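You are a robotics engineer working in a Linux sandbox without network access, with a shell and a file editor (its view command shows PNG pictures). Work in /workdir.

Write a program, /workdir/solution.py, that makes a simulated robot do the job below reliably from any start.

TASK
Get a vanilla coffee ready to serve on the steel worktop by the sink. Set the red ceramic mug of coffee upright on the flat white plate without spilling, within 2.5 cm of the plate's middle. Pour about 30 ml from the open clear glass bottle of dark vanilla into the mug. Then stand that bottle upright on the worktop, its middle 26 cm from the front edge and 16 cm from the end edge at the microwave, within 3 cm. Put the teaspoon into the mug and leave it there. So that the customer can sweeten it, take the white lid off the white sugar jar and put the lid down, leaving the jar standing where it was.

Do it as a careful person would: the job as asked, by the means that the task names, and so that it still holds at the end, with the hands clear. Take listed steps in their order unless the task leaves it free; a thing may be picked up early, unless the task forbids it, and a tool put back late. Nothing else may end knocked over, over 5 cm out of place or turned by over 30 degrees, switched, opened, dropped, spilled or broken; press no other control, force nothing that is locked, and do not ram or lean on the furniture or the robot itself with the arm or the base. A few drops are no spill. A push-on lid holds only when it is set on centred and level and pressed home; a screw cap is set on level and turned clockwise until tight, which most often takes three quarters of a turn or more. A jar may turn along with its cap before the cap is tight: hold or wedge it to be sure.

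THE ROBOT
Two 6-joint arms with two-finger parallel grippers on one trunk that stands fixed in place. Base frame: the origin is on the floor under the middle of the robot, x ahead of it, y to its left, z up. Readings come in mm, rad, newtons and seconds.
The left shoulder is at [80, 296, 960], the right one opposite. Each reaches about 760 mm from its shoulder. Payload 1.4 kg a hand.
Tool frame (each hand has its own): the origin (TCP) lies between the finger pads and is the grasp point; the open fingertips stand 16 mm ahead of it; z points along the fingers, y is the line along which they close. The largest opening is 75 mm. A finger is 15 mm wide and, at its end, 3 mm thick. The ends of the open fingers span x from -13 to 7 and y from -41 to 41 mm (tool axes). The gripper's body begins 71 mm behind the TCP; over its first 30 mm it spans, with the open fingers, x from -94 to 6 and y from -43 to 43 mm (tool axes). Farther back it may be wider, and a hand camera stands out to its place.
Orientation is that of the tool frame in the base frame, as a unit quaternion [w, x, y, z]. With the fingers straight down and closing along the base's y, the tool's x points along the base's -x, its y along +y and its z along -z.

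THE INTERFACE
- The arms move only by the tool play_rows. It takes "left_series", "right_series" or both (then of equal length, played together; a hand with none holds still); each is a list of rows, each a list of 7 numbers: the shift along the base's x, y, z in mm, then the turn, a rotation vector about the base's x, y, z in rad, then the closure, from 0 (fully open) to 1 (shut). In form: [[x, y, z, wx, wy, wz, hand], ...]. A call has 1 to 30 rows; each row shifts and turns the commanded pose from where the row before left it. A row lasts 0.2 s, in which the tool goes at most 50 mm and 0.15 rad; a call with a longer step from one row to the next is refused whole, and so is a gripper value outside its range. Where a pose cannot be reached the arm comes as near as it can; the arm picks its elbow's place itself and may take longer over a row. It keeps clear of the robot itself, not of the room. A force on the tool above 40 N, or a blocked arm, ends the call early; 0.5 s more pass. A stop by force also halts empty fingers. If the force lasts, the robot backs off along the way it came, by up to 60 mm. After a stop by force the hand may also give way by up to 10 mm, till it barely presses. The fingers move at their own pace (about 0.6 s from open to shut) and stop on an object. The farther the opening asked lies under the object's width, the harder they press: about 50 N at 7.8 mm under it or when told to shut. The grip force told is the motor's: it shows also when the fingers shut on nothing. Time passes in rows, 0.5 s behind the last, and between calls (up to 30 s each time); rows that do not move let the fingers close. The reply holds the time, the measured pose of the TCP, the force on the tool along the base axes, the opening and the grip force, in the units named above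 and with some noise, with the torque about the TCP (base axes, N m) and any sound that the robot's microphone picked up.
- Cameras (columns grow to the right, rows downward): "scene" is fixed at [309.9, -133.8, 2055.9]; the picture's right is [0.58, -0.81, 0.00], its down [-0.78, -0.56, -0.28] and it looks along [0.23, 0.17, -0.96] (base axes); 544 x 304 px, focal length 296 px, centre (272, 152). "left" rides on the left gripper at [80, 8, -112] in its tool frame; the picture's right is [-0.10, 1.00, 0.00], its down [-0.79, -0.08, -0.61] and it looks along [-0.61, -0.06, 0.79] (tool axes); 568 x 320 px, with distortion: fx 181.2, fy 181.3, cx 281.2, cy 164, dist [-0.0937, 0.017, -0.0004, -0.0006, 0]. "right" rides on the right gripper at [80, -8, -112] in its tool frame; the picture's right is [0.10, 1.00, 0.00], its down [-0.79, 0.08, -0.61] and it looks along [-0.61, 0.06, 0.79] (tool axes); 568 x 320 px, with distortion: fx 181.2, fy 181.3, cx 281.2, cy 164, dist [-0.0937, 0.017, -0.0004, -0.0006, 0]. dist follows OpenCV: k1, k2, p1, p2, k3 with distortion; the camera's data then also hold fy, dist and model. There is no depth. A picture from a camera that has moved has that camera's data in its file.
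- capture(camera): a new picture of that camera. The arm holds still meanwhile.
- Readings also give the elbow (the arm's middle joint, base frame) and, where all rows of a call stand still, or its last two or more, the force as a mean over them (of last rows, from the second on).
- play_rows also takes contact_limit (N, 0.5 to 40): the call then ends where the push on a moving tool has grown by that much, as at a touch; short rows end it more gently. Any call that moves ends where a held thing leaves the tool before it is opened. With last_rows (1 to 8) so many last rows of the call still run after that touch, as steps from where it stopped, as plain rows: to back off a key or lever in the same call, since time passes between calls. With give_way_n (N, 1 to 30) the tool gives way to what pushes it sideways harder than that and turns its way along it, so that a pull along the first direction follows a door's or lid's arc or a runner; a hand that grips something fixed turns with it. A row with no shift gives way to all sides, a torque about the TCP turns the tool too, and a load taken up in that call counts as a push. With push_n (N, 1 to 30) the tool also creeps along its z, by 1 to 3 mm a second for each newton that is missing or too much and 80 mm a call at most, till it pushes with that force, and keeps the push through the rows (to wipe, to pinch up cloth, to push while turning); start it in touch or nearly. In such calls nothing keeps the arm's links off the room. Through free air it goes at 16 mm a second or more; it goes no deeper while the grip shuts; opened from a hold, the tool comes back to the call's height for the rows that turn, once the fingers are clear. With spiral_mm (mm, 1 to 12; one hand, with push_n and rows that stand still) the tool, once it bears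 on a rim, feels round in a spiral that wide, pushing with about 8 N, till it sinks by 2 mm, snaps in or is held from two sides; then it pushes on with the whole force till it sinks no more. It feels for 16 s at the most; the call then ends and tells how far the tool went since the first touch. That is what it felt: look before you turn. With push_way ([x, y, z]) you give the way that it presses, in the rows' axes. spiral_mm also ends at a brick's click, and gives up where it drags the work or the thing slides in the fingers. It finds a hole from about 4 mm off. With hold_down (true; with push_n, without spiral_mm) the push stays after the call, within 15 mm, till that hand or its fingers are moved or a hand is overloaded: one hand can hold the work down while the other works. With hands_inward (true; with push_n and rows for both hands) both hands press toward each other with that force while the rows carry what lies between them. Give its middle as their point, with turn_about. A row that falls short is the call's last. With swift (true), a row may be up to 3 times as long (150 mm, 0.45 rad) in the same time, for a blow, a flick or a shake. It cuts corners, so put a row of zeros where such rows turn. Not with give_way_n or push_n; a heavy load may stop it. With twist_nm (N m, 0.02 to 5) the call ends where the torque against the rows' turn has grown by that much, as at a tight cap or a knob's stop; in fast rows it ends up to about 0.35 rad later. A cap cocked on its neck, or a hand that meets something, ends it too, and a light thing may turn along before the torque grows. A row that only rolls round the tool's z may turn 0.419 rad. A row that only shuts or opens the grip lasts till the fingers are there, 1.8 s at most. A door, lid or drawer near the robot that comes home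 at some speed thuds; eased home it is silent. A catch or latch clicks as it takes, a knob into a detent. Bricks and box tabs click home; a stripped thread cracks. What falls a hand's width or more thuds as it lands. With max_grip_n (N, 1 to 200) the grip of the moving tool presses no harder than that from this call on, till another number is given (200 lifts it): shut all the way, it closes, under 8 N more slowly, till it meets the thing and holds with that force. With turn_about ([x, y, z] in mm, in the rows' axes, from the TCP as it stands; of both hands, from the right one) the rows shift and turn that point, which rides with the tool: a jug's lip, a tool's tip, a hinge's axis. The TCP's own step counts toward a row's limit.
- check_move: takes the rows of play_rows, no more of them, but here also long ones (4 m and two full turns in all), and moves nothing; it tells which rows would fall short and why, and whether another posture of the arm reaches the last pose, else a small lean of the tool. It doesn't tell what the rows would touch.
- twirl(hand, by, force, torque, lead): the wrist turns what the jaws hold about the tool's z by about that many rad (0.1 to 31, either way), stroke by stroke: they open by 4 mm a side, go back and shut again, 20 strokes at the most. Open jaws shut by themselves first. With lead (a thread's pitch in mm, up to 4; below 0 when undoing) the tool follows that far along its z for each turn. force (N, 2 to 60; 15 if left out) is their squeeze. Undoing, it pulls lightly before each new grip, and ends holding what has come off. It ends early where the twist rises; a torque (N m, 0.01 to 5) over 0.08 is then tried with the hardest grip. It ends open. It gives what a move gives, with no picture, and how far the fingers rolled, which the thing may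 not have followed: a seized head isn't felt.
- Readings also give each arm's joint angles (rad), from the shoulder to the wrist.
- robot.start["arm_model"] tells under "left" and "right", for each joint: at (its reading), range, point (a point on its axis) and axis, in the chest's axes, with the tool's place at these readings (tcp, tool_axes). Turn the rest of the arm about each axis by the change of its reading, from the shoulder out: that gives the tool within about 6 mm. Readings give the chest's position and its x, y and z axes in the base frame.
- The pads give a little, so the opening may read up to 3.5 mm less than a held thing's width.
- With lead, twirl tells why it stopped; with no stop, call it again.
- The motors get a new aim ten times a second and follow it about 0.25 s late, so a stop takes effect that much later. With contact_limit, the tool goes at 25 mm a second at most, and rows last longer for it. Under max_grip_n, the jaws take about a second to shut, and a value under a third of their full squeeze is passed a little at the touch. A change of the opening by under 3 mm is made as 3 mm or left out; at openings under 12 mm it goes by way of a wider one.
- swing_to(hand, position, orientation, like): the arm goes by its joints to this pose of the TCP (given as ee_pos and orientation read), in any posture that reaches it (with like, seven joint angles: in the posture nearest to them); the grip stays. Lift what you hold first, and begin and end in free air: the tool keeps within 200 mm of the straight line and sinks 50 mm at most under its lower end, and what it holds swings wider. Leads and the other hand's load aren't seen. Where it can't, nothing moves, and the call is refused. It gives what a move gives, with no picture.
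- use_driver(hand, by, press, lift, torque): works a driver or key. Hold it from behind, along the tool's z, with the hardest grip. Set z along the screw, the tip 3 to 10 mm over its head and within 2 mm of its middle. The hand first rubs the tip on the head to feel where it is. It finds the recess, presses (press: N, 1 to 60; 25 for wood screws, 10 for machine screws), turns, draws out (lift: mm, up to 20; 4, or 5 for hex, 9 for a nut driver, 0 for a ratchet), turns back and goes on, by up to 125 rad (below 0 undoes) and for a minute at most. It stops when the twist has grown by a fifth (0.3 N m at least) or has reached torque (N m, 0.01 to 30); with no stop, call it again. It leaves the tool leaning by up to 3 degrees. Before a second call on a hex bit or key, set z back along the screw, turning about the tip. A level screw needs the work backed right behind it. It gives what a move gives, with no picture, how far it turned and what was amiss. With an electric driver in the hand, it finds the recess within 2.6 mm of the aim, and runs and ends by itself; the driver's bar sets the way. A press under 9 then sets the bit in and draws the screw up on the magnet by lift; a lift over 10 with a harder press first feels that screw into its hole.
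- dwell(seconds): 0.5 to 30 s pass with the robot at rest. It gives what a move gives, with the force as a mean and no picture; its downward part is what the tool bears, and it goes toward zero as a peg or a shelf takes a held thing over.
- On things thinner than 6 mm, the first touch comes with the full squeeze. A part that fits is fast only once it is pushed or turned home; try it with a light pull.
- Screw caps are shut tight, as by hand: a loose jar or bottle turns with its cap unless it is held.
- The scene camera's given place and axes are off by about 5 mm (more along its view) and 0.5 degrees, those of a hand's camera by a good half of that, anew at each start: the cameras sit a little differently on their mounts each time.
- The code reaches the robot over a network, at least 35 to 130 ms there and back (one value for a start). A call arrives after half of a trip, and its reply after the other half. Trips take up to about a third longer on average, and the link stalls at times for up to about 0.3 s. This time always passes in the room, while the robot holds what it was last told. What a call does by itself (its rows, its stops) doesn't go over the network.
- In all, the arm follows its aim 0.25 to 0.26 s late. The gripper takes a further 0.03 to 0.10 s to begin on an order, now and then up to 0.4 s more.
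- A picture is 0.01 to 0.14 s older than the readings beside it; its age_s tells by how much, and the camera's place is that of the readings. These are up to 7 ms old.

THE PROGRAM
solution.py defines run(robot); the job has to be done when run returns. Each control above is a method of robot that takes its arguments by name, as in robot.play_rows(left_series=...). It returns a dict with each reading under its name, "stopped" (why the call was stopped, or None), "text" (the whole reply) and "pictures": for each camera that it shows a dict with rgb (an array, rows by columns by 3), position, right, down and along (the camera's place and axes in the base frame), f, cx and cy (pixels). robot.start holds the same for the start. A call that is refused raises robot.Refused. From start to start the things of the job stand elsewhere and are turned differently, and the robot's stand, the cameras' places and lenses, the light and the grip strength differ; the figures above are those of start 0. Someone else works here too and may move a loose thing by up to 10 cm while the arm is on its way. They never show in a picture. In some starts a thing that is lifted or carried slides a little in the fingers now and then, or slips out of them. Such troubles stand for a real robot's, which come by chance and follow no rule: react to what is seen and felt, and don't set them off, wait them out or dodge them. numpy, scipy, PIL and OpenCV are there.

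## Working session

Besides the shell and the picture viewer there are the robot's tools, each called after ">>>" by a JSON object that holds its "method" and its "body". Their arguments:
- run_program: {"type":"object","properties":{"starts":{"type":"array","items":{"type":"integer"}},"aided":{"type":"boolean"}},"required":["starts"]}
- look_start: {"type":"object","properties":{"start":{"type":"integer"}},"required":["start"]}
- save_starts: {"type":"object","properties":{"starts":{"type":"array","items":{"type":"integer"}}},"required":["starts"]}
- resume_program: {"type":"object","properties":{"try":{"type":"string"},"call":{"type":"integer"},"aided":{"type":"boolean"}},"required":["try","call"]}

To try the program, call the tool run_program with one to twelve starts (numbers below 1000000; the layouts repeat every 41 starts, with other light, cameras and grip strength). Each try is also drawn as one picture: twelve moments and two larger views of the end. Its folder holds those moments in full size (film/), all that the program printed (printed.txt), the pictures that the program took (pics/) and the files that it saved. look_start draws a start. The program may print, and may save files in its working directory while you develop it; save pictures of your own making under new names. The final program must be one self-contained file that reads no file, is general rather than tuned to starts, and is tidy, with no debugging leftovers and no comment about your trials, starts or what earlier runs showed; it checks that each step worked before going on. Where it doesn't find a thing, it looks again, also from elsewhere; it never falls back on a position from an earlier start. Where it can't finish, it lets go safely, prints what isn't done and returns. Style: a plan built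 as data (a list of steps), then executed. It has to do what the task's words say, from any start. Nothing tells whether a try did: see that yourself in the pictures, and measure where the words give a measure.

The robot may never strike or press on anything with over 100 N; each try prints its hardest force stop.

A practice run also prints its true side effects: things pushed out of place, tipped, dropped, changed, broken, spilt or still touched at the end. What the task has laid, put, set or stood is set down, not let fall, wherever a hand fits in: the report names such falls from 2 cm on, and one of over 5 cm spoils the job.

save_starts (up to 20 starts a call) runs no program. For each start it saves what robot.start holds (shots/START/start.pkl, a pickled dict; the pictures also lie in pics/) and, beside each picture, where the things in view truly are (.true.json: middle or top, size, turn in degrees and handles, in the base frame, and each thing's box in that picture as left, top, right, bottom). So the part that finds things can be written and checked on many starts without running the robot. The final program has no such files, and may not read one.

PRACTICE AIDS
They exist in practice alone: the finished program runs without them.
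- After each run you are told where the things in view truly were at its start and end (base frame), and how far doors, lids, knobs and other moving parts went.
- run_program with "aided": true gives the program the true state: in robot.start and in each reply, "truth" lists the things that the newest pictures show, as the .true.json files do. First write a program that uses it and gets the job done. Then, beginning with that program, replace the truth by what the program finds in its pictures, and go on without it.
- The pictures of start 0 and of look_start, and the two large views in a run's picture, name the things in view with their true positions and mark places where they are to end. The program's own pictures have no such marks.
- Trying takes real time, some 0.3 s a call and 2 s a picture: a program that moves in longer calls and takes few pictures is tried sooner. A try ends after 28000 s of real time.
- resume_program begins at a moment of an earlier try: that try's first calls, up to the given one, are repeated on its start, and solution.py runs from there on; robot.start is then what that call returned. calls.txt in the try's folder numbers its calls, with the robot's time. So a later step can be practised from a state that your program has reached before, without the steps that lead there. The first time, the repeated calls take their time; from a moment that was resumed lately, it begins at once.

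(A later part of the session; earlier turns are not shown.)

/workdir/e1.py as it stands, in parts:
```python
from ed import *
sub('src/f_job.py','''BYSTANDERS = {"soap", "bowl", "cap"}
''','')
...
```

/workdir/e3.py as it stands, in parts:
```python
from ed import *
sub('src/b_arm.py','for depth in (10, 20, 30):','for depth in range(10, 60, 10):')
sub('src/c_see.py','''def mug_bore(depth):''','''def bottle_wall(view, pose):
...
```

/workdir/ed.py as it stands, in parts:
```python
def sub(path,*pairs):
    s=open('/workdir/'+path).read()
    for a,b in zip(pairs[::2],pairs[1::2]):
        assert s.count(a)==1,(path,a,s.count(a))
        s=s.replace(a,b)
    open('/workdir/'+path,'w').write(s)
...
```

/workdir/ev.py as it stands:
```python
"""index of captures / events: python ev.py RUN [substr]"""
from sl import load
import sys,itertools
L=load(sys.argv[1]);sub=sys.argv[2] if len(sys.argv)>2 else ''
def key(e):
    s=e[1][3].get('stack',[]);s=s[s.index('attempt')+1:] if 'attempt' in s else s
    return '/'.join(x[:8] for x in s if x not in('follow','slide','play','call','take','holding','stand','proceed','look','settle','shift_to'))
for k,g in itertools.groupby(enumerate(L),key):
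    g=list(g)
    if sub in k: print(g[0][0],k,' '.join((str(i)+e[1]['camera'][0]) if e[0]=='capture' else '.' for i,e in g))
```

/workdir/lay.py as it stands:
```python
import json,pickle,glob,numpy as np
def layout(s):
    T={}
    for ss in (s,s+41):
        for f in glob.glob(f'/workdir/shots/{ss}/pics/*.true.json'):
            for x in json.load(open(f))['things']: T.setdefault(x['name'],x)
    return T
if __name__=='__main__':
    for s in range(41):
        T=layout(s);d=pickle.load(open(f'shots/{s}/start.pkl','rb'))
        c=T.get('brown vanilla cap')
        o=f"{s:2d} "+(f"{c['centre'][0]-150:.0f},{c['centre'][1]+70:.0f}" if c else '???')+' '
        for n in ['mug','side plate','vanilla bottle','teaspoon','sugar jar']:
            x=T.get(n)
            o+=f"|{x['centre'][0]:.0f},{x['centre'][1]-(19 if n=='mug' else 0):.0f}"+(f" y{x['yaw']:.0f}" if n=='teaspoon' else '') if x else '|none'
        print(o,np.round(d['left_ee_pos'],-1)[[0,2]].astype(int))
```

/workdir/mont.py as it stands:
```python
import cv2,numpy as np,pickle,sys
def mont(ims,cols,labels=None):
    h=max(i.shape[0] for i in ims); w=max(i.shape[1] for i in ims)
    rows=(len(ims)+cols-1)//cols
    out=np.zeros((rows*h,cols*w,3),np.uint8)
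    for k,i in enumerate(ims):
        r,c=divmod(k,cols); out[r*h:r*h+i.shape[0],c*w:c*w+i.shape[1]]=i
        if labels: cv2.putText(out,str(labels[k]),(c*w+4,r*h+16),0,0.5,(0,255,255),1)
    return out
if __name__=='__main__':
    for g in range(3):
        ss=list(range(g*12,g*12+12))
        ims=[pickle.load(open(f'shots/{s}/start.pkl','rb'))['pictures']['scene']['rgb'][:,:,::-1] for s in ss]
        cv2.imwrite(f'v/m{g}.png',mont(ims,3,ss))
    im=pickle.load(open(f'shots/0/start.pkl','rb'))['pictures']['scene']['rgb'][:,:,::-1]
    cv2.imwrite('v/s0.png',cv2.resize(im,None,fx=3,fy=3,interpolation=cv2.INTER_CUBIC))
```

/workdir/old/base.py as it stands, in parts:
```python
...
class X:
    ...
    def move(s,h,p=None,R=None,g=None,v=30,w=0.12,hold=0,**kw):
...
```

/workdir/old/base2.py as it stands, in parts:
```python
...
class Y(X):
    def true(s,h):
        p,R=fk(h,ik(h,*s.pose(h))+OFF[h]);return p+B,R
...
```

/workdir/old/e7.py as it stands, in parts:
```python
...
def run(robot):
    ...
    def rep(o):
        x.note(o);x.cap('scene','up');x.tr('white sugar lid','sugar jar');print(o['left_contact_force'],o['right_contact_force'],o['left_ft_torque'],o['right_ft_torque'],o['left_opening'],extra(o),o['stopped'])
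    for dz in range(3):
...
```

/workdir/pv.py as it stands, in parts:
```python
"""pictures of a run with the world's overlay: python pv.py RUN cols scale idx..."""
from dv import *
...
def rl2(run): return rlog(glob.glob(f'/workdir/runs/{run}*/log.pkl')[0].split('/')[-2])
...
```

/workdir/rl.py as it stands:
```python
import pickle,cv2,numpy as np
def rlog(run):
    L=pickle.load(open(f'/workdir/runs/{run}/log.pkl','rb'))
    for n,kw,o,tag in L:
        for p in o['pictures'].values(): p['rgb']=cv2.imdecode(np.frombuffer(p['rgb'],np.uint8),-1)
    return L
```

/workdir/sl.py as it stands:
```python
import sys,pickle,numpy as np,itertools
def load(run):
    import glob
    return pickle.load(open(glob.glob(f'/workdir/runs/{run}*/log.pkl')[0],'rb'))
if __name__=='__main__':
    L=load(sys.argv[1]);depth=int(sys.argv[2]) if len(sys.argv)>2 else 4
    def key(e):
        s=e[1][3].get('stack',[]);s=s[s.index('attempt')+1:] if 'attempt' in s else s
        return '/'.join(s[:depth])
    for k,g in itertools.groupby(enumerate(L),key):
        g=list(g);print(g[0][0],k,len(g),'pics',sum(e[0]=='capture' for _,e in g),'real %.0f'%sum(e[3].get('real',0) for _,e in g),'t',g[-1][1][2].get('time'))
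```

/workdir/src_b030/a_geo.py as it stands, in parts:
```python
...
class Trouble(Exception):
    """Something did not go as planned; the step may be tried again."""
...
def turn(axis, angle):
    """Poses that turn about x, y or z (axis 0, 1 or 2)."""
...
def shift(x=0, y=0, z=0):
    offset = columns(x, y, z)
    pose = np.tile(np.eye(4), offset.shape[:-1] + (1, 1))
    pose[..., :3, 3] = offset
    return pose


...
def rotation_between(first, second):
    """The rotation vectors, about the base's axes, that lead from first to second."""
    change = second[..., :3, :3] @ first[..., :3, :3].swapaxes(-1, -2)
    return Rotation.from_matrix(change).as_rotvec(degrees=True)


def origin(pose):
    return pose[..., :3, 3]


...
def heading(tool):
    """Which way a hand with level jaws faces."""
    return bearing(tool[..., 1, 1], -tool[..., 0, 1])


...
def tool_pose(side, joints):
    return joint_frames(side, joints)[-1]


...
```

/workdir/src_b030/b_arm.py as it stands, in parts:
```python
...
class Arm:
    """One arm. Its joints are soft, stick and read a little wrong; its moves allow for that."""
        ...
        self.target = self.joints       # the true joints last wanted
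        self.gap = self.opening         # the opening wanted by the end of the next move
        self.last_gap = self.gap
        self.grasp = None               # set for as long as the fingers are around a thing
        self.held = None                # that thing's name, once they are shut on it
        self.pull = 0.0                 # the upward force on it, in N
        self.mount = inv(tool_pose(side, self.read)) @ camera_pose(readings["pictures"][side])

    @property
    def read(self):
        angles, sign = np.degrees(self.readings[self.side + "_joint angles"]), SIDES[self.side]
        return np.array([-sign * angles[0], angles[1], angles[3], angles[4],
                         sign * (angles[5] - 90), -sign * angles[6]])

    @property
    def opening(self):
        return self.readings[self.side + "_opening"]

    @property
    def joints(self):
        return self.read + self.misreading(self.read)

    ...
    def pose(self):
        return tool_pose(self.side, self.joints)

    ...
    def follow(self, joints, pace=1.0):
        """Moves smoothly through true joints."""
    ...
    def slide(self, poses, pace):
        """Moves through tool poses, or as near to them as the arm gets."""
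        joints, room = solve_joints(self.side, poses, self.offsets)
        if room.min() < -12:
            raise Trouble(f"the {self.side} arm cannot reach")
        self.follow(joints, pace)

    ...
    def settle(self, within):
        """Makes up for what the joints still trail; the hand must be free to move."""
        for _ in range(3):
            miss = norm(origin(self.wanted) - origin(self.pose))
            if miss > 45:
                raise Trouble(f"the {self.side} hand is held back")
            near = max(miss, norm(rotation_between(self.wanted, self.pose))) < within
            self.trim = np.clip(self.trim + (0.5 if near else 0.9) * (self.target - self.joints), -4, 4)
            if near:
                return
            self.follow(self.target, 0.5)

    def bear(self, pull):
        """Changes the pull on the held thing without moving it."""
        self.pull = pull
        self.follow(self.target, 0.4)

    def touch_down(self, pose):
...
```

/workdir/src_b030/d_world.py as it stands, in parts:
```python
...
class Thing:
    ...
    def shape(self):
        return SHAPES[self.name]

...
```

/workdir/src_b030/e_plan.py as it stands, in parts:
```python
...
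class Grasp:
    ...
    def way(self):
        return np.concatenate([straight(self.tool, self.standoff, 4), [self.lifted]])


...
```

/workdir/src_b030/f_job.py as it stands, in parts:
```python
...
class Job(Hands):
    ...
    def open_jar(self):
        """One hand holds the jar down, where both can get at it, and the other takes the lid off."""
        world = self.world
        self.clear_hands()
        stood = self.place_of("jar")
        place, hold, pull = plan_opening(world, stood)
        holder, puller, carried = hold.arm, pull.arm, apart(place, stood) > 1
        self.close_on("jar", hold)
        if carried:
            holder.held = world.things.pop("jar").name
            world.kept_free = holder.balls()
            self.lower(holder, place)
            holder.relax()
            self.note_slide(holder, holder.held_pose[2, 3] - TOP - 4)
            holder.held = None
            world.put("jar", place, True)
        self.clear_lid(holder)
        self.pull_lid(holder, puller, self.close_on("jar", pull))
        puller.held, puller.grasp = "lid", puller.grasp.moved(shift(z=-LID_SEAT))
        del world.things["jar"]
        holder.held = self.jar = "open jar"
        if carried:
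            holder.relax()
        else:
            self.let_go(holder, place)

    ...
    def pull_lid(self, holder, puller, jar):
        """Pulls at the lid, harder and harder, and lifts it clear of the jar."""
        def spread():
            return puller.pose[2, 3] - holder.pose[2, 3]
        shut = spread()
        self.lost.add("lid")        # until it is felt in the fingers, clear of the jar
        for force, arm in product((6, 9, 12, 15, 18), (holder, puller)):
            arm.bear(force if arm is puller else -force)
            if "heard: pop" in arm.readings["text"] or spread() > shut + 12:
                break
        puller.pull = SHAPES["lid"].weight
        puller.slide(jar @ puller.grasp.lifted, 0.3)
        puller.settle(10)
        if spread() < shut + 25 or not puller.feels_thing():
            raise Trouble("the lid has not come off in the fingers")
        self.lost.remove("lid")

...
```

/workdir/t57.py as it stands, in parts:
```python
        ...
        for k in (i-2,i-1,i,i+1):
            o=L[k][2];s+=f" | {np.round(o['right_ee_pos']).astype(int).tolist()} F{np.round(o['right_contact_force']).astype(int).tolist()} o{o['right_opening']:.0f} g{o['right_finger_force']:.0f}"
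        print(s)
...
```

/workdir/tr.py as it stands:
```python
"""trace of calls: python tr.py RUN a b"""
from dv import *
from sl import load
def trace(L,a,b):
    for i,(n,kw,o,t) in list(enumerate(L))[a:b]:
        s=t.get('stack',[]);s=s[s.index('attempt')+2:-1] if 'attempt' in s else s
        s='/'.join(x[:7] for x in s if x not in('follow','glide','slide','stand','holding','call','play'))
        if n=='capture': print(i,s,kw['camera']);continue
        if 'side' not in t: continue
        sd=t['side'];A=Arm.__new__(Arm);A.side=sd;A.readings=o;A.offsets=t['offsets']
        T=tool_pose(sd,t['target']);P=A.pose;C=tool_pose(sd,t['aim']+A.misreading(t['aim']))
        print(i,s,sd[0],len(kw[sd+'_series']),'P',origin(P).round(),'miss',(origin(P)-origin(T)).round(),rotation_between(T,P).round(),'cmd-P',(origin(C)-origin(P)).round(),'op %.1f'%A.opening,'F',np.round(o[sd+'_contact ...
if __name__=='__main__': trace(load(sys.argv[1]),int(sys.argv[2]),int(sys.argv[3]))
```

View /workdir/v/a.png

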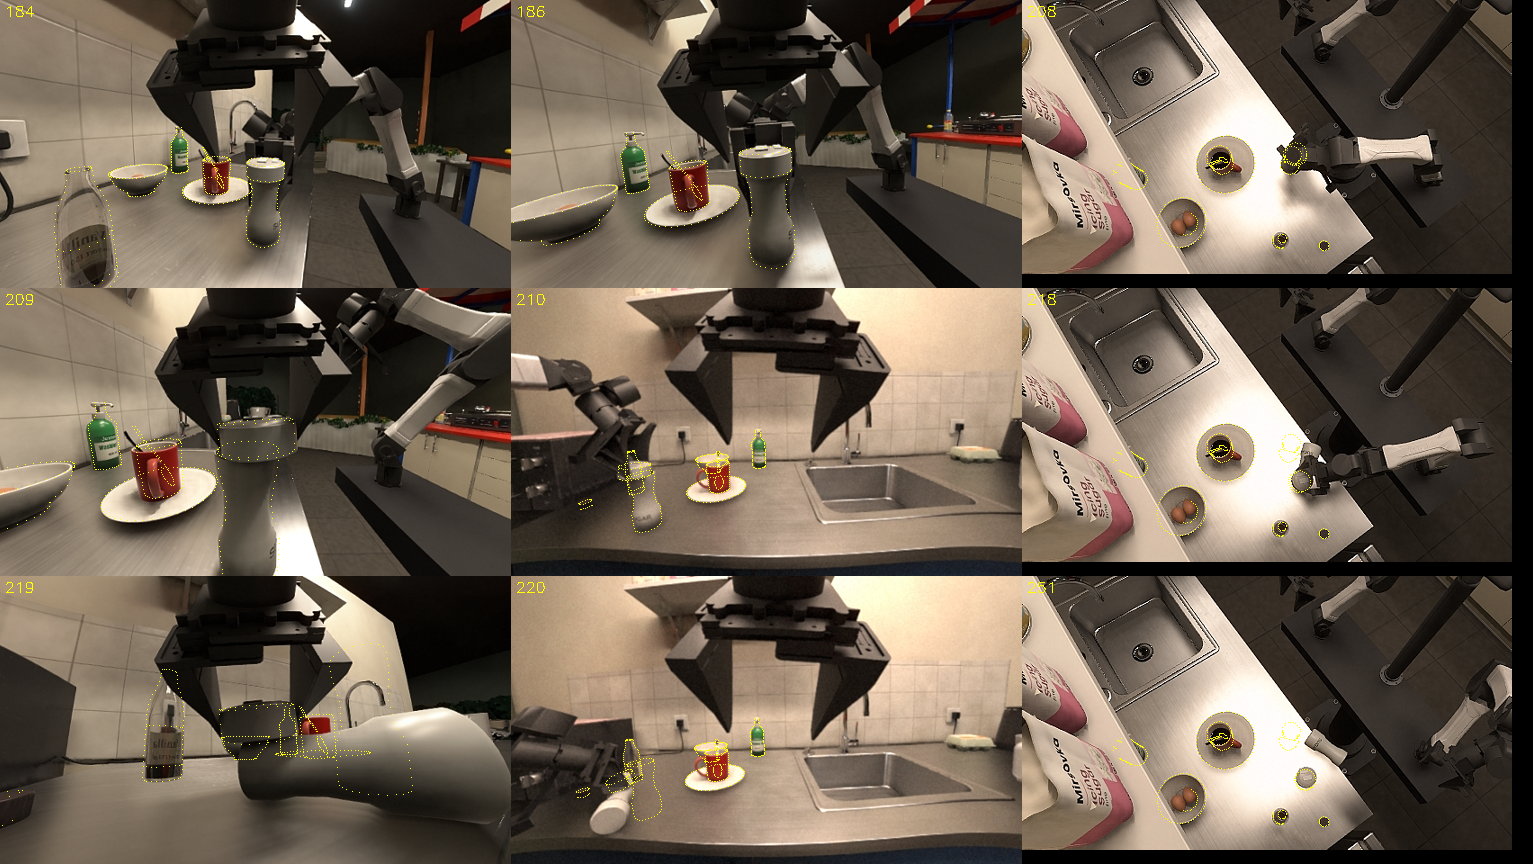

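```bash
cd /workdir && cat > t77.py <<'EOF'
from pv import *
L=rl2('031_start1672')
def im(i):
    c=L[i][1]['camera'];p=L[i][2]['pictures'][c]['rgb']
    return p if isinstance(p,np.ndarray) else cv2.imdecode(np.frombuffer(p,np.uint8),1)
a=cv2.resize(im(209)[60:320,170:400],None,fx=2.6,fy=2.6,interpolation=cv2.INTER_CUBIC)
b=cv2.resize(im(210)[120:290,60:210],None,fx=3.98,fy=3.976,interpolation=cv2.INTER_CUBIC)
c=cv2.resize(im(186)[60:320,200:350],None,fx=2.6,fy=2.6,interpolation=cv2.INTER_CUBIC)
o=np.hstack([c,a,b[:a.shape[0]]]);o=(255*(o/255.)**.65).astype(np.uint8)
cv2.imwrite('v/a.png',o[...,::-1])
for i in range(196,206): print(i,L[i][2]['text'][-330:].replace('\n',' | ')[-200:], L[i][2]['right_opening'], L[i][2]['left_opening'], np.round(L[i][2]['right_ee_pos']),np.round(L[i][2]['left_ee_pos']), [l for l in L[i][2]['text'].split('\n') if 'heard' in l])
EOF
python t77.py | cut -c200-400
```

```text
1.0]] 47.2 65.1 [436.  -5. 974.] [ 437.    8. 1047.] []
1.0]] 47.2 65.1 [436.  -5. 974.] [ 437.    8. 1048.] []
1.0]] 47.0 65.1 [435.  -5. 972.] [ 437.    8. 1048.] []
: pop 46.2 65.1 [436.  -7. 972.] [ 442.   -9. 1135.] ['heard: pop']
1.0]] 46.2 65.1 [436.  -7. 972.] [ 440.    1. 1100.] []
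1.0]] 46.2 65.1 [436.  -7. 972.] [ 440.    2. 1099.] []
1.0]] 46.2 65.1 [436.  -7. 972.] [ 440.    3. 1099.] []
1.0]] 46.2 65.1 [436.  -7. 972.] [ 439.    2. 1098.] []
1.0]] 46.2 65.1 [438.  -6. 976.] [ 439.    2. 1098.] []
1.0]] 75.0 65.1 [438.  -9. 970.] [ 427.   12. 1062.] []
```

View /workdir/v/a.png

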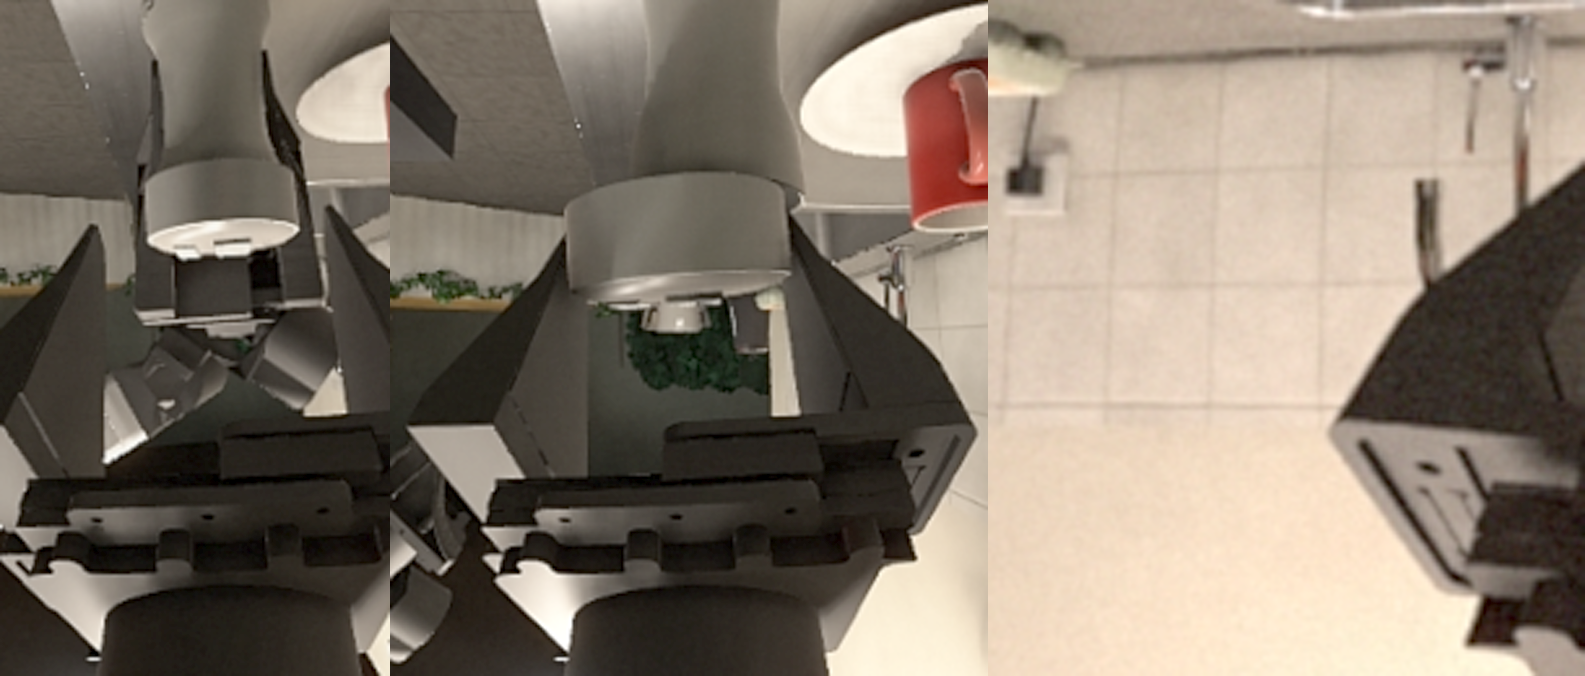

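```bash
cd /workdir && cat > t78.py <<'EOF'
"""lid pull stats and settle wind-ups: python t78.py BATCH..."""
from dv import *
from sl import load
import glob,os,sys
def arm(e):
    n,kw,o,t=e;A=Arm.__new__(Arm);A.side=t['side'];A.readings=o;A.offsets=t['offsets'];return A
for b in sys.argv[1:]:
  for r in sorted(glob.glob('runs/%s_*'%b)):
    r=os.path.basename(r);L=load(r)
    ix=[i for i,e in enumerate(L) if 'pull_lid' in e[3].get('stack',[]) and 'side' in e[3]]
    out=''
    if ix:
        bear=[i for i in ix if 'bear' in L[i][3]['stack']];rest=[i for i in ix if i not in bear]
        sd=L[rest[0]][3]['side'];P0=arm(L[ix[0]-1]).pose;h=heading(P0);R=turn(2,-h)[:3,:3]
        def rel(i):
            A=arm(L[i]);A.side=sd;A.offsets=L[rest[0]][3]['offsets'];return (R@(origin(A.pose)-origin(P0))).round().astype(int)
        out='F%3d %s pop%d jump %s end %s n%d'%(L[bear[-1]][3]['pull'],sd[0],'pop' in L[bear[-1]][2]['text'],rel(bear[-1]),rel(rest[-1]),len(rest))
    s=[i for i,e in enumerate(L) if 'settle' in e[3].get('stack',[])]
    w=[]
    for i in s:
        if i+1 in s and i+2 in s and i-1 not in s:
            def miss(j): return origin(arm(L[j]).pose)-origin(tool_pose(L[j][3]['side'],L[j][3]['target']))
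            j=i-1
            while 'side' not in L[j][3]: j-=1
            if norm(miss(i+2))>4.5: w.append('%d:%s %.0f>%.0f'%(i,L[i][3]['stack'][L[i][3]['stack'].index('settle')-1][:6],norm(miss(j)),norm(miss(i+2))))
    print(r[:3],r[9:],out,' '.join(w[:6]))
EOF
python t78.py 026 028 030 031 2>&1 | cut -c1-200
```

```text
026 824 F  6 r pop1 jump [ 1  0 14] end [ 0  0 41] n1 
026 828 F  6 r pop1 jump [ 6 -4 31] end [-2 -1 45] n1 
026 838 F  6 l pop1 jump [ 5  3 20] end [ 1 -1 44] n1 
026 839 F  6 l pop1 jump [ 6  1 25] end [ 1 -3 46] n1 
026 843 F  6 l pop1 jump [ 6  4 26] end [ 1  1 45] n1 
026 845 F  6 r pop1 jump [ 5 -1 21] end [ 0 -1 43] n1 83:close_ 4>14
026 847 F  6 r pop1 jump [ 6 -2 23] end [ 0  0 41] n1 
026 849  
026 851 F  6 l pop1 jump [ 8  5 28] end [ 3 -1 45] n1 
026 853 F  6 l pop1 jump [ 3  0 19] end [ 2 -1 43] n1 
026 854 F -9 l pop1 jump [ 9  4 33] end [ 1 -1 38] n1 56:steady 11>9 61:steady 21>20 362:close_ 4>5
026 857 F  6 r pop1 jump [ 4 -1 27] end [ 2  1 44] n1 
028 1231 F  6 l pop1 jump [ 4  0 22] end [ 1 -3 43] n1 
028 1234 F  6 r pop1 jump [ 6 -6 28] end [ 3 -3 44] n1 
028 1237 F -9 l pop1 jump [ 3  2 14] end [ 0  1 42] n1 
028 1240 F  6 l pop1 jump [ 7  3 29] end [ 1  3 41] n1 
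028 1243 F  6 l pop1 jump [ 1  0 17] end [ 2 -3 45] n1 
028 1246 F  6 r pop1 jump [0 1 1] end [ 0  2 41] n1 
028 1250 F  6 l pop1 jump [ 8  5 29] end [ 0  1 43] n1 
028 1254 F -9 l pop1 jump [ 1  3 12] end [-1  2 41] n1 79:steady 13>11 166:steady 6>5
028 1257 F  6 r pop1 jump [ 4 -3 23] end [ 1  0 42] n1 66:close_ 4>5
028 1262 F  6 r pop1 jump [ 6 -2 27] end [ 1  2 41] n1 
028 828 F  6 l pop1 jump [ 7  2 32] end [ 3 -3 44] n1 244:steady 6>9 269:steady 10>8 274:steady 9>7
028 853 F  6 l pop1 jump [ 0  1 16] end [-1  1 41] n1 
030 1640 F  6 l pop0 jump [ 7  6 24] end [ 0  2 45] n1 
030 1643 F -9 l pop1 jump [ 1  1 17] end [ 0 -1 41] n1 
030 1646 F  6 l pop1 jump [ 7  2 33] end [ 1 -2 45] n1 
030 1651 F  6 l pop1 jump [ 0  2 17] end [-2  1 38] n1 
030 1654 F  6 l pop1 jump [ 1  1 12] end [ 0  1 44] n1 
030 1657 F  6 r pop1 jump [ 3  0 18] end [ 0  1 43] n1 
030 1662 F  6 l pop1 jump [ 3  0 17] end [ 3 -4 42] n1 
030 1666 F  6 l pop1 jump [ 2  0 15] end [ 1  0 42] n1 
030 1668 F  6 l pop1 jump [ 3  0 18] end [ 2 -1 43] n1 
030 1675 F  6 l pop1 jump [ 9  2 28] end [ 2 -3 43] n1 
030 1678 F  6 l pop1 jump [1 0 2] end [ 4  1 42] n1 
030 1680 F  6 l pop1 jump [ 7  2 25] end [ 0 -2 43] n1 172:close_ 4>5
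031 1642 F  6 l pop1 jump [ 2  2 17] end [ 0  2 44] n1 
031 1645 F  9 l pop1 jump [12 -2 36] end [ 1 -9 41] n1 
031 1648 F  6 r pop1 jump [ 1 -1  5] end [ 1  0 43] n1 
031 1649 F  6 l pop1 jump [ 5  3 26] end [ 1  3 45] n1 
031 1652 F -9 l pop1 jump [ 3  2 16] end [ 0 -2 43] n1 
031 1655 F -9 l pop1 jump [5 1 4] end [ 3 -4 42] n2 
031 1661 F  6 r pop1 jump [ 5 -1 19] end [ 2  2 41] n1 
031 1670 F -6 l pop1 jump [0 0 0] end [ 0  0 44] n1 
031 1672 F 15 l pop1 jump [17  3 92] end [ 6  1 54] n4 201:pull_l 16>14 213:steady 16>8 223:steady 9>7 230:steady 10>8
031 1673 F -9 l pop1 jump [ 2  2 15] end [ 1  2 44] n1 
031 1676 F  6 r pop1 jump [ 7 -2 39] end [ 1  1 44] n1 
031 1679 F  6 l pop1 jump [ 7  2 23] end [ 3 -1 43] n1 
```

```bash
cd /workdir && cat > t79.py <<'EOF'
from dv import *
from sl import load
import glob,os,sys
rows=[]
for b in sys.argv[1:]:
  for r in sorted(glob.glob('runs/%s_*'%b)):
    r=os.path.basename(r);L=load(r)
    ix=[i for i,e in enumerate(L) if 'pull_lid' in e[3].get('stack',[]) and 'side' in e[3]]
    if not ix: continue
    hs=L[ix[0]][3]['side'];bear=[i for i in ix if 'bear' in L[i][3]['stack']]
    g=[i for i,e in enumerate(L) if 'open_jar' in e[3].get('stack',[]) and 'grip' in e[3]['stack'] and e[3]['side']==hs and e[3]['gap']==0]
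    op=lambda i:L[i][2][hs+'_opening']
    rows.append((op(ix[0]-1),'%s F%d grips %s before %.1f after %.1f ff %.0f'%(r[9:],abs(L[bear[-1]][3]['pull']),[op(i) for i in g],op(ix[0]-1),op(ix[-1]),L[ix[-1]][2][hs+'_finger_force'])))
for _,s in sorted(rows): print(s)
EOF
python t79.py 026 028 030 031 2>&1 | cut -c1-200
```

```text
1654 F6 grips [45.5] before 45.3 after 45.3 ff 49
1231 F6 grips [45.4] before 45.4 after 45.4 ff 54
854 F9 grips [46.2] before 45.4 after 45.4 ff 48
1648 F6 grips [45.9] before 45.6 after 45.6 ff 58
851 F6 grips [45.9] before 45.6 after 45.6 ff 50
1243 F6 grips [45.8] before 45.8 after 45.8 ff 60
1254 F9 grips [47.0] before 45.8 after 45.8 ff 52
1640 F6 grips [45.8] before 45.8 after 45.8 ff 49
1643 F9 grips [46.0] before 45.8 after 45.8 ff 54
1670 F6 grips [46.0] before 46.0 after 46.0 ff 55
1642 F6 grips [47.0] before 46.1 after 46.1 ff 52
1676 F6 grips [46.1] before 46.1 after 46.1 ff 51
1678 F6 grips [46.2] before 46.2 after 46.2 ff 57
843 F6 grips [46.4] before 46.2 after 46.2 ff 50
1673 F9 grips [46.3] before 46.3 after 46.3 ff 53
1651 F6 grips [46.4] before 46.4 after 46.4 ff 49
1250 F6 grips [47.6] before 46.5 after 46.5 ff 54
828 F6 grips [46.9] before 46.9 after 46.8 ff 59
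853 F6 grips [47.2] before 47.0 after 47.0 ff 52
1668 F6 grips [47.1] before 47.1 after 47.1 ff 57
828 F6 grips [47.1] before 47.1 after 46.9 ff 60
1237 F9 grips [47.2] before 47.2 after 47.2 ff 52
1672 F15 grips [48.1] before 47.2 after 46.2 ff 51
1246 F6 grips [47.8] before 47.3 after 46.4 ff 50
1646 F6 grips [47.3] before 47.3 after 47.0 ff 50
1655 F9 grips [47.3] before 47.3 after 47.3 ff 59
1661 F6 grips [47.3] before 47.3 after 47.3 ff 57
1645 F9 grips [47.4] before 47.4 after 47.3 ff 50
1657 F6 grips [47.5] before 47.5 after 47.5 ff 55
1652 F9 grips [47.6] before 47.6 after 47.6 ff 52
1675 F6 grips [47.6] before 47.6 after 47.4 ff 51
1240 F6 grips [47.7] before 47.7 after 47.7 ff 54
1662 F6 grips [47.7] before 47.7 after 47.7 ff 52
1649 F6 grips [48.1] before 47.8 after 47.8 ff 57
1257 F6 grips [48.1] before 47.9 after 47.9 ff 57
1679 F6 grips [47.9] before 47.9 after 47.9 ff 56
1680 F6 grips [47.9] before 47.9 after 47.9 ff 54
824 F6 grips [47.9] before 47.9 after 47.9 ff 51
838 F6 grips [47.9] before 47.9 after 47.9 ff 50
839 F6 grips [47.9] before 47.9 after 47.5 ff 56
1234 F6 grips [48.1] before 48.1 after 48.1 ff 51
847 F6 grips [48.2] before 48.2 after 48.2 ff 57
857 F6 grips [48.4] before 48.4 after 48.4 ff 56
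1262 F6 grips [48.6] before 48.6 after 48.6 ff 57
1666 F6 grips [48.6] before 48.6 after 48.6 ff 54
845 F6 grips [48.6] before 48.6 after 48.6 ff 56
853 F6 grips [46.8, 48.8] before 48.8 after 48.6 ff 53
```

```bash
cd /workdir && python tr.py 026_start845 79 90 | cut -c1-190; python tr.py 028_start828 242 250 | cut -c1-210;  python tr.py 028_start1254 77 86 | cut -c1-210
```

```text
79 pick/close_o/travel/proceed/look right
80 pick/close_o/travel/proceed/look scene
81 pick/close_o/shift_t r 7 P [688. -14. 987.] miss [1. 2. 1.] [ 0. -0.  0.] cmd-P [ 1.  0. -7.] op 74.9 F [-9. -4. -1.] pull 0.0 
82 pick/close_o/shift_t r 10 P [719.  -4. 983.] miss [ 2. -0.  3.] [ 0. -0.  0.] cmd-P [-0. -1. -9.] op 74.9 F [-10.  -4.  -2.] pull 0.0 
83 pick/close_o/settle r 3 P [716.  -3. 969.] miss [ -1.   1. -11.] [-1.  1. -0.] cmd-P [-1.  1. 15.] op 74.9 F [9. 3. 1.] pull 0.0 
84 pick/close_o/settle r 3 P [718.  -4. 990.] miss [ 1. -0. 11.] [ 0. -1.  0.] cmd-P [-1. -2.  8.] op 74.9 F [14.  7.  2.] pull 0.0 
85 pick/close_o/settle r 3 P [715.  -2. 966.] miss [ -2.   1. -13.] [-1.  1. -0.] cmd-P [-0.  0.  0.] op 74.9 F [6. 3. 1.] pull 0.0 
86 pick/close_o/grip r 2 P [715.  -2. 966.] miss [ -2.   2. -14.] [-0.  1. -0.] cmd-P [-0.  0.  1.] op 48.6 F [3. 1. 0.] pull 0.0 
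87 pick/held_wa right
88 pick/lift/shift_t r 7 P [715.  -2. 987.] miss [-0. -0. -1.] [ 0. -0.  0.] cmd-P [ 4.  4. 21.] op 48.6 F [-4. -3. -3.] pull 2.1 
89 carry/lift/shift_t r 5 P [ 715.   -1. 1005.] miss [-1.  1. -4.] [-0.  0.  0.] cmd-P [ 4.  3. 24.] op 48.6 F [-2. -2. -4.] pull 2.1 
242 travel/proceed/look scene
243 travel/proceed l 23 P [ 689.   43. 1141.] miss [-1. -2. -5.] [ 0.  1. -0.] cmd-P [-0. -2. -2.] op 6.8 F [-1.  0. -1.] pull 0.2 
244 travel/proceed/steady/settle l 3 P [ 692.   46. 1152.] miss [2. 1. 6.] [-0. -1.  0.] cmd-P [1. 0. 1.] op 6.8 F [-8.  4. -4.] pull 0.2 
245 travel/proceed/steady/settle l 3 P [ 690.   43. 1137.] miss [ 0. -2. -9.] [ 0.  1. -0.] cmd-P [-4. -2.  9.] op 6.8 F [ 3. -2.  1.] pull 0.2 
246 travel/proceed/steady/settle l 3 P [ 689.   48. 1154.] miss [-1.  4.  8.] [-0. -1.  0.] cmd-P [-3.  0. 18.] op 6.8 F [ 4. -2.  1.] pull 0.2 
247 travel/proceed/look scene
248 travel/proceed/look left
249 travel/proceed/look right
77 pick/held_wa left
78 pick/lift/shift_t l 7 P [ 648.  264. 1010.] miss [ 4. -2. 12.] [-0. -2. -0.] cmd-P [ 3. -1. 22.] op 45.5 F [-1.  0.  0.] pull 2.1 
79 pick/lift/steady/settle l 3 P [ 648.  266. 1009.] miss [ 4. -0. 11.] [-0. -2.  0.] cmd-P [ -1.   2. -10.] op 45.5 F [2. 1. 4.] pull 2.1 
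80 pick/lift/steady/settle l 3 P [ 648.  266. 1009.] miss [ 4. -0. 11.] [-0. -2.  0.] cmd-P [ -5.   3. -19.] op 45.5 F [4. 0. 4.] pull 2.1 
81 pick/lift/steady/settle l 3 P [ 648.  267. 1008.] miss [ 4.  1. 10.] [-0. -2.  0.] cmd-P [ -9.   2. -28.] op 45.5 F [ 1. -0.  4.] pull 2.1 
82 pick/lift/steady/relax l 4 P [ 648.  267. 1010.] miss [1. 1. 2.] [-0. -0.  0.] cmd-P [-0. -0.  7.] op 45.5 F [ 4.  0. -0.] pull 0.0 
83 look scene
84 look left
85 look right
```

```bash
cd /workdir && python - <<'EOF'
from ed import sub
sub('src/f_job.py','''        puller.slide(jar @ puller.grasp.lifted, 0.3)
''','''        lifted = jar @ puller.grasp.lifted
        if puller.pose[2, 3] > lifted[2, 3]:        # it has sprung up, and must not land on the other hand
            lifted = shift(*-30 * lifted[:2, 2]) @ lifted
        puller.slide(lifted, 0.3)
''')
sub('src/b_arm.py','''        """Makes up for what the joints still trail; the hand must be free to move."""
        for _ in range(3):
            miss = norm(origin(self.wanted) - origin(self.pose))
            if miss > 45:
                raise Trouble(f"the {self.side} hand is held back")
            near = max(miss, norm(rotation_between(self.wanted, self.pose))) < within
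''','''        """Makes up for what the joints still trail, but leaves no pressure on what is in the way."""
        first_trim = self.trim
        for _ in range(3):
            if self.miss > 45:
                raise Trouble(f"the {self.side} hand is held back")
            near = max(self.miss, norm(rotation_between(self.wanted, self.pose))) < within
''','''                return
            self.follow(self.target, 0.5)

    def bear''','''                return
            self.follow(self.target, 0.5)
        if self.miss > max(within, 6):
            self.trim = first_trim
            self.follow(self.target, 0.5)

    def bear''','''    @property
    def held_pose(self):''','''    @property
    def miss(self):
        return norm(origin(self.wanted) - origin(self.pose))

    @property
    def held_pose(self):''')
EOF
bash build.sh; awk 'length>110 {print FILENAME": "FNR}' src/[a-y]*.py; python tr.py 031_start1645 95 140 | cut -c1-150 | grep -n "touch_d\|let_go" | head; python ev.py 031_start1645 stand_bo | cut -c1-150
```

```text
145 stand_bo/put_asid/set_down/lower/carry .
146 stand_bo/put_asid/set_down/lower/carry/steady .
147 stand_bo/put_asid/set_down/lower/touch_do . .
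149 stand_bo/put_asid/set_down/let_go/relax .
150 stand_bo/put_asid/set_down/let_go/grip .
151 stand_bo/put_asid/set_down/let_go .
152 stand_bo/put_asid/review/park/travel .
153 stand_bo/put_asid/review 153s 154l 155r
156 stand_bo/pick/close_on/travel . 157l . 159l . 161l 162s
163 stand_bo/pick/close_on . . . .
167 stand_bo/pick/close_on/grip .
168 stand_bo/pick/held_wal 168l
169 stand_bo/pick/lift .
170 stand_bo/set_down/lower/carry . .
172 stand_bo/set_down/lower/touch_do . .
174 stand_bo/set_down/let_go/relax .
175 stand_bo/set_down/let_go/grip .
176 stand_bo/set_down/let_go .
```

```bash
cd /workdir && python tr.py 031_start1645 163 180 | cut -c1-190; python - <<'EOF'
from dv import *
from sl import load
L=load('031_start1645')
for i in (140,155,162,177,182,len(L)-1):
    t=L[i][3]; b=t['things'].get('bottle'); print(i,t['corner'], b and (origin(b[0]).round(),b[1]), origin(t['things'].get('jar',t['things'].get('open jar'))[0]).round())
EOF
```

```text
163 pick/close_o/shift_t l 7 P [ 490. -151. 1029.] miss [-1. -2.  2.] [-0. -0. -0.] cmd-P [  1.   0. -10.] op 75.0 F [ 0. -1.  4.] pull 0.0 
164 pick/close_o/settle l 3 P [ 494. -146. 1026.] miss [ 2.  2. -1.] [0. 0. 0.] cmd-P [ 2.  1. -7.] op 75.0 F [-0. -0.  1.] pull 0.0 
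165 pick/close_o/settle l 3 P [ 492. -149. 1027.] miss [ 0. -1. -1.] [-0. -0.  0.] cmd-P [-3. -1.  4.] op 75.0 F [ 3. -2.  1.] pull 0.0 
166 pick/close_o/shift_t l 8 P [ 501. -162.  976.] miss [-2. -0.  1.] [ 0. -0. -0.] cmd-P [-0. -1. -8.] op 75.0 F [1. 1. 1.] pull 0.0 
167 pick/close_o/grip l 2 P [ 502. -162.  975.] miss [-2. -1. -0.] [-0. -0. -0.] cmd-P [-0. -0. -8.] op 47.3 F [-1.  1.  1.] pull 0.0 
168 pick/held_wa left
169 pick/lift/shift_t l 7 P [ 503. -163. 1000.] miss [ 1. -1.  3.] [-1. -1.  0.] cmd-P [ 2. -4. 34.] op 47.3 F [ 1.  1. -4.] pull 2.1 
170 set_dow/lower/carry/proceed l 24 P [413. 129. 999.] miss [-203.  -93.    2.] [ 0. -0. -1.] cmd-P [ 4. -2. 15.] op 47.3 F [ 0. -1. -3.] pull 2.1 
171 set_dow/lower/carry/proceed l 24 P [ 615.  223. 1000.] miss [-1.  1.  3.] [-0.  0. -0.] cmd-P [ 5. -3.  8.] op 47.3 F [ 2.  1. -1.] pull 2.1 
172 set_dow/lower/touch_d/shift_t l 5 P [615. 222. 976.] miss [-1. -0.  1.] [-0. -0. -0.] cmd-P [ 4. -3.  4.] op 47.3 F [ 1.  0. -0.] pull 2.1 
173 set_dow/lower/touch_d/shift_t l 5 P [617. 221. 975.] miss [ 1. -1. 10.] [-0. -1. -0.] cmd-P [ -1.  -0. -20.] op 47.3 F [1. 1. 5.] pull 0.0 
174 set_dow/let_go/relax l 3 P [617. 221. 975.] miss [ 0. -0.  0.] [-0.  0.  0.] cmd-P [-0. -0.  9.] op 47.3 F [ 0. -1. -2.] pull 0.0 
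175 set_dow/let_go/grip l 2 P [617. 221. 975.] miss [ 0. -0.  0.] [-0.  0.  0.] cmd-P [-0. -0.  9.] op 75.0 F [-0.  0. -2.] pull 0.0 
176 set_dow/let_go/shift_t l 12 P [ 598.  253. 1074.] miss [ 0.  1. -5.] [0. 1. 0.] cmd-P [1. 1. 1.] op 75.0 F [-2. -1. -1.] pull 0.0 
177 park/travel/proceed l 15 P [ 226.  326. 1168.] miss [-2.  1.  2.] [ 0. -1.  1.] cmd-P [-2. -1. -3.] op 75.0 F [ 1. -2.  1.] pull 0.0 
178 look scene
179 look left
140 [356. 382.] None [501. 163. 910.]
155 [356. 382.] (array([ 498., -158.,  910.]), False) [501. 163. 910.]
162 [356. 382.] (array([ 503., -161.,  910.]), True) [501. 163. 910.]
177 [356. 382.] (array([616., 222., 910.]), False) [501. 163. 910.]
182 [356. 382.] (array([601., 210., 910.]), True) [501. 163. 910.]
315 [352. 386.] (array([603., 215., 910.]), np.True_) [502. 165. 910.]
```

```bash
cd /workdir && ls runs/031_start1645 | head; ls shots/5 shots/5/pics; python - <<'EOF'
import json,glob
d=json.load(open(glob.glob('shots/5/pics/*scene.true.json')[0]))
print(str(d)[:700])
EOF
sed -n 1,40p dv.py | cut -c1-160; cat pv.py | cut -c1-200 | head -40
```

```text
calls.txt
film
film.png
log.pkl
pics
printed.txt
solution.py
shots/5:
pics
start.pkl

shots/5/pics:
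000_left.json
000_left.png
000_left.true.json
000_right.json
000_right.png
000_right.true.json
000_scene.json
000_scene.png
000_scene.true.json
{'time_s': 0.0, 'things': [{'name': 'mug', 'centre': [519.0, -273.0, 957.0], 'size': [116.0, 78.0, 95.0], 'yaw': 90.0, 'tilt': 0, 'foot_top_z': [910.0, 1005.0], 'handles': [[519.0, -219.0, 965.0]], 'box': [280, 208, 307, 243]}, {'name': 'side plate', 'centre': [630.0, -32.0, 920.0], 'size': [200.0, 197.0, 20.0], 'yaw': -100.0, 'tilt': 0, 'foot_top_z': [910.0, 930.0], 'box': [256, 118, 315, 175]}, {'name': 'vanilla bottle', 'centre': [603.0, 126.0, 987.0], 'size': [50.0, 50.0, 154.0], 'yaw': 13.0, 'tilt': 0, 'foot_top_z': [910.0, 1064.0], 'box': [249, 91, 265, 119]}, {'name': 'left back counter worktop', 'top': [662.0, 23.0, 910.0], 'size': [747.0, 596.0], 'yaw': -90.0}, {'name': 'teaspoon', 
import sys,time,glob
from rl import *
from mont import mont
from lay import layout
for f in sorted(glob.glob('/workdir/src/[a-y]_*.py')): exec(compile(open(f).read(),f,'exec'))
np.set_printoptions(precision=1,suppress=True,linewidth=200)
NAMES={'mug':'mug','plate':'side plate','bottle':'vanilla bottle','jar':'sugar jar','cap':'brown vanilla cap','spoon':'teaspoon','lid':'white sugar lid'}
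def truepos(t,n):
    c=np.array(t['centre'][:2],float)
    if n=='mug': c-=19*np.array([cos(t['yaw']),sin(t['yaw'])])
    if n=='spoon': c+=48*np.array([cos(t['yaw']),sin(t['yaw'])])
    return c
class Feed:
    def capture(self,camera): return self.o
def survey_views(run):
    L=rlog(run);readings=dict(L[0][2]);arms=both_arms(None,readings);f=Feed();w=World(f,arms)
    for n,kw,o,tag in L[1:]:
        if n=='capture': f.o=o;w.take(kw['camera'])
        else: readings.update(o)
    w.adjust((4,3,2,1.5,1,.7,.5,.4))
    return w
def draw(v,items,mask=False,scale=1):
    im=v.rgb[:,:,::-1].astype(np.uint8).copy()
    if mask:
        m=cv2.resize(v.screened,(v.width,v.height),interpolation=0)<9000;im[m]=im[m]//2+np.array([80,40,0],np.uint8)
    im=cv2.resize(im,None,fx=scale,fy=scale,interpolation=cv2.INTER_CUBIC)
    for shape,pose in items:
        local=(inv(v.pose)@pose)[None];eye=origin(inv(local))
        P,_,F=shape.outline(eye,2);P=placed(local,P);F=F>0;a,r=v.project(P)
        for x,y in zip(a[F],r[F]):
            if -9<x<999 and -9<y<999: cv2.circle(im,(int((x+.5)*scale),int((y+.5)*scale)),0 if scale<2 else 1,(0,255,255),-1)
    return im if v.camera.name=='scene' else im[::-1,::-1]
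"""pictures of a run with the world's overlay: python pv.py RUN cols scale idx..."""
from dv import *
import glob
def rl2(run): return rlog(glob.glob(f'/workdir/runs/{run}*/log.pkl')[0].split('/')[-2])
def state(L,i):
    """world and view as they were at call i (a capture)"""
    rd=dict(L[0][2]);arms=both_arms(None,rd);f=Feed();w=World(f,arms)
    for n,kw,o,t in L[1:i+1]:
        if n!='capture': rd.update(o)
    n,kw,o,t=L[i]
    for k,c in w.cameras.items(): c.correct(t['errors'][k])
    for s,a in arms.items():
        d=t['arms'][s];a.held=d['held'];a.grasp=None if d['grasp'] is None else Grasp(d['grasp'],None,None,0,(0,99),0)
    w.corner=t['corner']
    for k,(p,s) in t['things'].items(): w.put(k,p,s)
    f.o=o
    return w,(w.take(kw['camera']) if n=='capture' else None)
def overlay(L,i,scale=1,plain=False):
    w,v=state(L,i);items=[(t.shape,t.pose) for t in w.things.values()]+[(SHAPES[a.held],a.held_pose) for a in w.arms.values() if a.held]
    return np.ascontiguousarray(draw(v,[] if plain else items,scale=scale))
if __name__=='__main__':
    L=rl2(sys.argv[1]);ix=[int(x) for x in sys.argv[4:]]
    cv2.imwrite('v/a.png',mont([overlay(L,abs(i),float(sys.argv[3]),i<0) for i in ix],int(sys.argv[2]),ix))
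```

```bash
cd /workdir && cat > t80.py <<'EOF'
"""corner and place errors after each survey: python t80.py BATCH..."""
from dv import *
from sl import load
import glob,os,sys,json
def truth(lay):
    T={}
    for f in glob.glob('shots/%d/pics/*.true.json'%lay):
        for t in json.load(open(f))['things']: T[t['name']]=t
    return T
if __name__=='__main__':
 for b in sys.argv[1:]:
  for r in sorted(glob.glob('runs/%s_*'%b)):
    r=os.path.basename(r);L=load(r);T=truth(int(r[9:])%41)
    top=T['left back counter worktop']['top'];C=np.array([top[0]-312,round((top[1]+377)/50)*50])
    out=[];was=False
    for i,e in enumerate(L):
        s='survey' in e[3].get('stack',[])
        if was and not s and e[3].get('corner') is not None:
            th=e[3]['things'];pl=origin(th['plate'][0])[:2]-T['side plate']['centre'][:2]
            out.append('%d c%s p%s'%(i,(e[3]['corner']-C).round().astype(int),pl.round().astype(int)))
        was=s
    print(r[9:],' | '.join(out[:5]))
EOF
python t80.py 026 028 030 031 2>&1 | cut -c1-170
```

```text
824 16 c[ 2 -6] p[ 2 -5] | 306 c[ 2 -4] p[ 3 -5]
828 16 c[-4 -2] p[-4 -1] | 58 c[-4  0] p[-4  0] | 255 c[-2 -2] p[-4  1]
838 16 c[2 2] p[4 2]
839 16 c[-10  -8] p[-12  -5]
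843 16 c[8 4] p[6 1] | 158 c[10  2] p[ 8 -1] | 189 c[10  2] p[7 0]
845 16 c[-14  -4] p[-14  -2]
847 16 c[-4  0] p[-6  1]
849 16 c[12  2] p[10  1] | 244 c[12  2] p[12  1]
851 16 c[  6 -18] p[ 3 -7] | 230 c[ 10 -12] p[ 8 -5]
853 16 c[-4  0] p[-8  0] | 46 c[-6 -2] p[-9 -1] | 77 c[-6  0] p[-9 -1] | 295 c[-8 -2] p[-10  -2] | 327 c[-10  -2] p[-12  -1]
854 16 c[ 4 -8] p[ 2 -5] | 472 c[ 2 -8] p[ 2 -5]
857 16 c[-2  0] p[-2  1] | 78 c[-4  4] p[-3  3] | 297 c[-4  0] p[-2 -1] | 349 c[-2  2] p[-2  1]
1231 16 c[  0 -10] p[-1 -6] | 206 c[ 0 -6] p[ 0 -6]
1234 16 c[ 0 -6] p[ 1 -3]
1237 16 c[-4  2] p[-8  1]
1240 16 c[-2  0] p[-1  1]
1243 16 c[-4 -8] p[-7 -3]
1246 16 c[0 4] p[1 1] | 96 c[0 2] p[ 0 -1]
1250 16 c[6 6] p[5 5]
1254 16 c[4 6] p[-1  6] | 68 c[2 4] p[-3  5] | 217 c[2 4] p[-3  4]
1257 16 c[-4 -2] p[-6 -3] | 197 c[-6 -2] p[-6 -4]
1262 16 c[ 6 -2] p[3 0] | 230 c[ 6 -2] p[5 0] | 284 c[ 6 -2] p[5 0] | 343 c[ 6 -2] p[ 5 -1] | 360 c[ 8 -2] p[5 0]
828 16 c[-4 -2] p[-5  0] | 205 c[-2  0] p[-3  0] | 309 c[ 0 -2] p[-3 -1] | 354 c[-2 -2] p[-4  0]
853 16 c[-4  0] p[-8  0] | 52 c[-6 -2] p[-10  -1] | 84 c[-6  0] p[-9 -1] | 155 c[-6 -2] p[-9 -2] | 314 c[-8 -2] p[-9 -2]
1640 16 c[ 0 -2] p[-2  0]
1643 16 c[-2 -8] p[-5 -4] | 230 c[-2 -8] p[-5 -5]
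1646 16 c[ 6 -6] p[ 3 -5] | 303 c[ 4 -6] p[ 3 -7]
1651 16 c[-8 -2] p[-9 -1] | 201 c[-6 -2] p[-8 -2] | 233 c[-6 -2] p[-8 -1] | 265 c[-8 -2] p[-9 -2] | 300 c[-8 -2] p[-9 -2]
1654 16 c[ 0 -4] p[-2 -2]
1657 16 c[-16  -2] p[-16  -1] | 197 c[-14   0] p[-14  -1]
1662 16 c[ 0 -2] p[-2 -2] | 75 c[ 2 -2] p[ 0 -3] | 338 c[ 2 -2] p[-1 -3]
1666 16 c[6 8] p[5 5]
1668 16 c[ 4 -2] p[3 1] | 223 c[ 6 -2] p[ 5 -1]
1675 16 c[4 2] p[1 3]
1678 16 c[2 0] p[2 0] | 204 c[4 0] p[ 4 -1]
1680 16 c[ 2 -2] p[0 0]
1642 16 c[-2  0] p[-5  2]
1645 16 c[  6 -18] p[ 3 -7] | 194 c[  6 -18] p[ 5 -6] | 294 c[  2 -14] p[ 1 -6]
1648 16 c[-6 -2] p[-6 -1] | 260 c[-2 -2] p[-3 -2]
1649 16 c[-2 10] p[-5  5] | 108 c[2 6] p[-3  2] | 198 c[2 6] p[-4  1]
1652 16 c[-8  2] p[-9  1]
1655 16 c[-12   2] p[-13   0]
1661 16 c[-10  -4] p[-11  -1]
1670 16 c[-6 -6] p[-8 -3] | 228 c[-6 -2] p[-7 -1]
1672 16 c[ 8 -2] p[6 1] | 392 c[10 -2] p[12 -1]
1673 16 c[-10   2] p[-11  -4] | 203 c[-10   2] p[-12  -3]
1676 16 c[4 8] p[3 5]
1679 16 c[ 8 -2] p[5 0] | 160 c[ 6 -6] p[ 4 -2]
```

```bash
cd /workdir && python ev.py 031_start1645 | awk '$1>=176 && $1<215' | cut -c1-120; python - <<'EOF'
from dv import *
from sl import load
L=load('031_start1645')
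last=None
for i in range(177,len(L)):
    t=L[i][3]; b=t['things'].get('bottle'); s=str((t['corner'], b and (origin(b[0]).round(1),b[1])))
    if s!=last: print(i,s)
    last=s
print(L[-1][3]['errors'])
EOF
```

```text
176 stand_bo/set_down/let_go .
177 review/park/travel .
178 review 178s 179l 180r
181 survey 181s 182l 183r . 185l . 187l . . 190r . 192r .
194 dip_spoo 194s
195 dip_spoo/pick/close_on/travel . 196r . 198r . 200r
201 dip_spoo/pick/close_on .
202 dip_spoo/pick/close_on/touch_do . . .
205 dip_spoo/pick/close_on/grip .
206 dip_spoo/pick/lift .
207 dip_spoo/travel . 208s . 210s .
212 dip_spoo/travel/steady .
213 dip_spoo/travel 213s 214l
177 (array([356., 382.]), (array([616., 222., 910.]), False))
181 (array([356., 382.]), (array([601.3, 210.4, 910. ]), True))
194 (array([356., 382.]), (array([605.4, 212.9, 910. ]), np.True_))
294 (array([352., 386.]), (array([602.9, 215.1, 910. ]), np.True_))
{'scene': array([ 0.4,  0.1,  0.2,  0.3, -2.6,  2.5]), 'left': array([-0.2,  0. ,  0.1, -1.2, -2.6, -2.2,  0.6, -1. , -0.2, -4.3, -2.4,  0.8]), 'right': array([-0.1,  0. ,  0.1, -2.1,  0.7,  0.6, -1.1,  0.5, -0.1,  1.9,  0.7,  2.8])}
```

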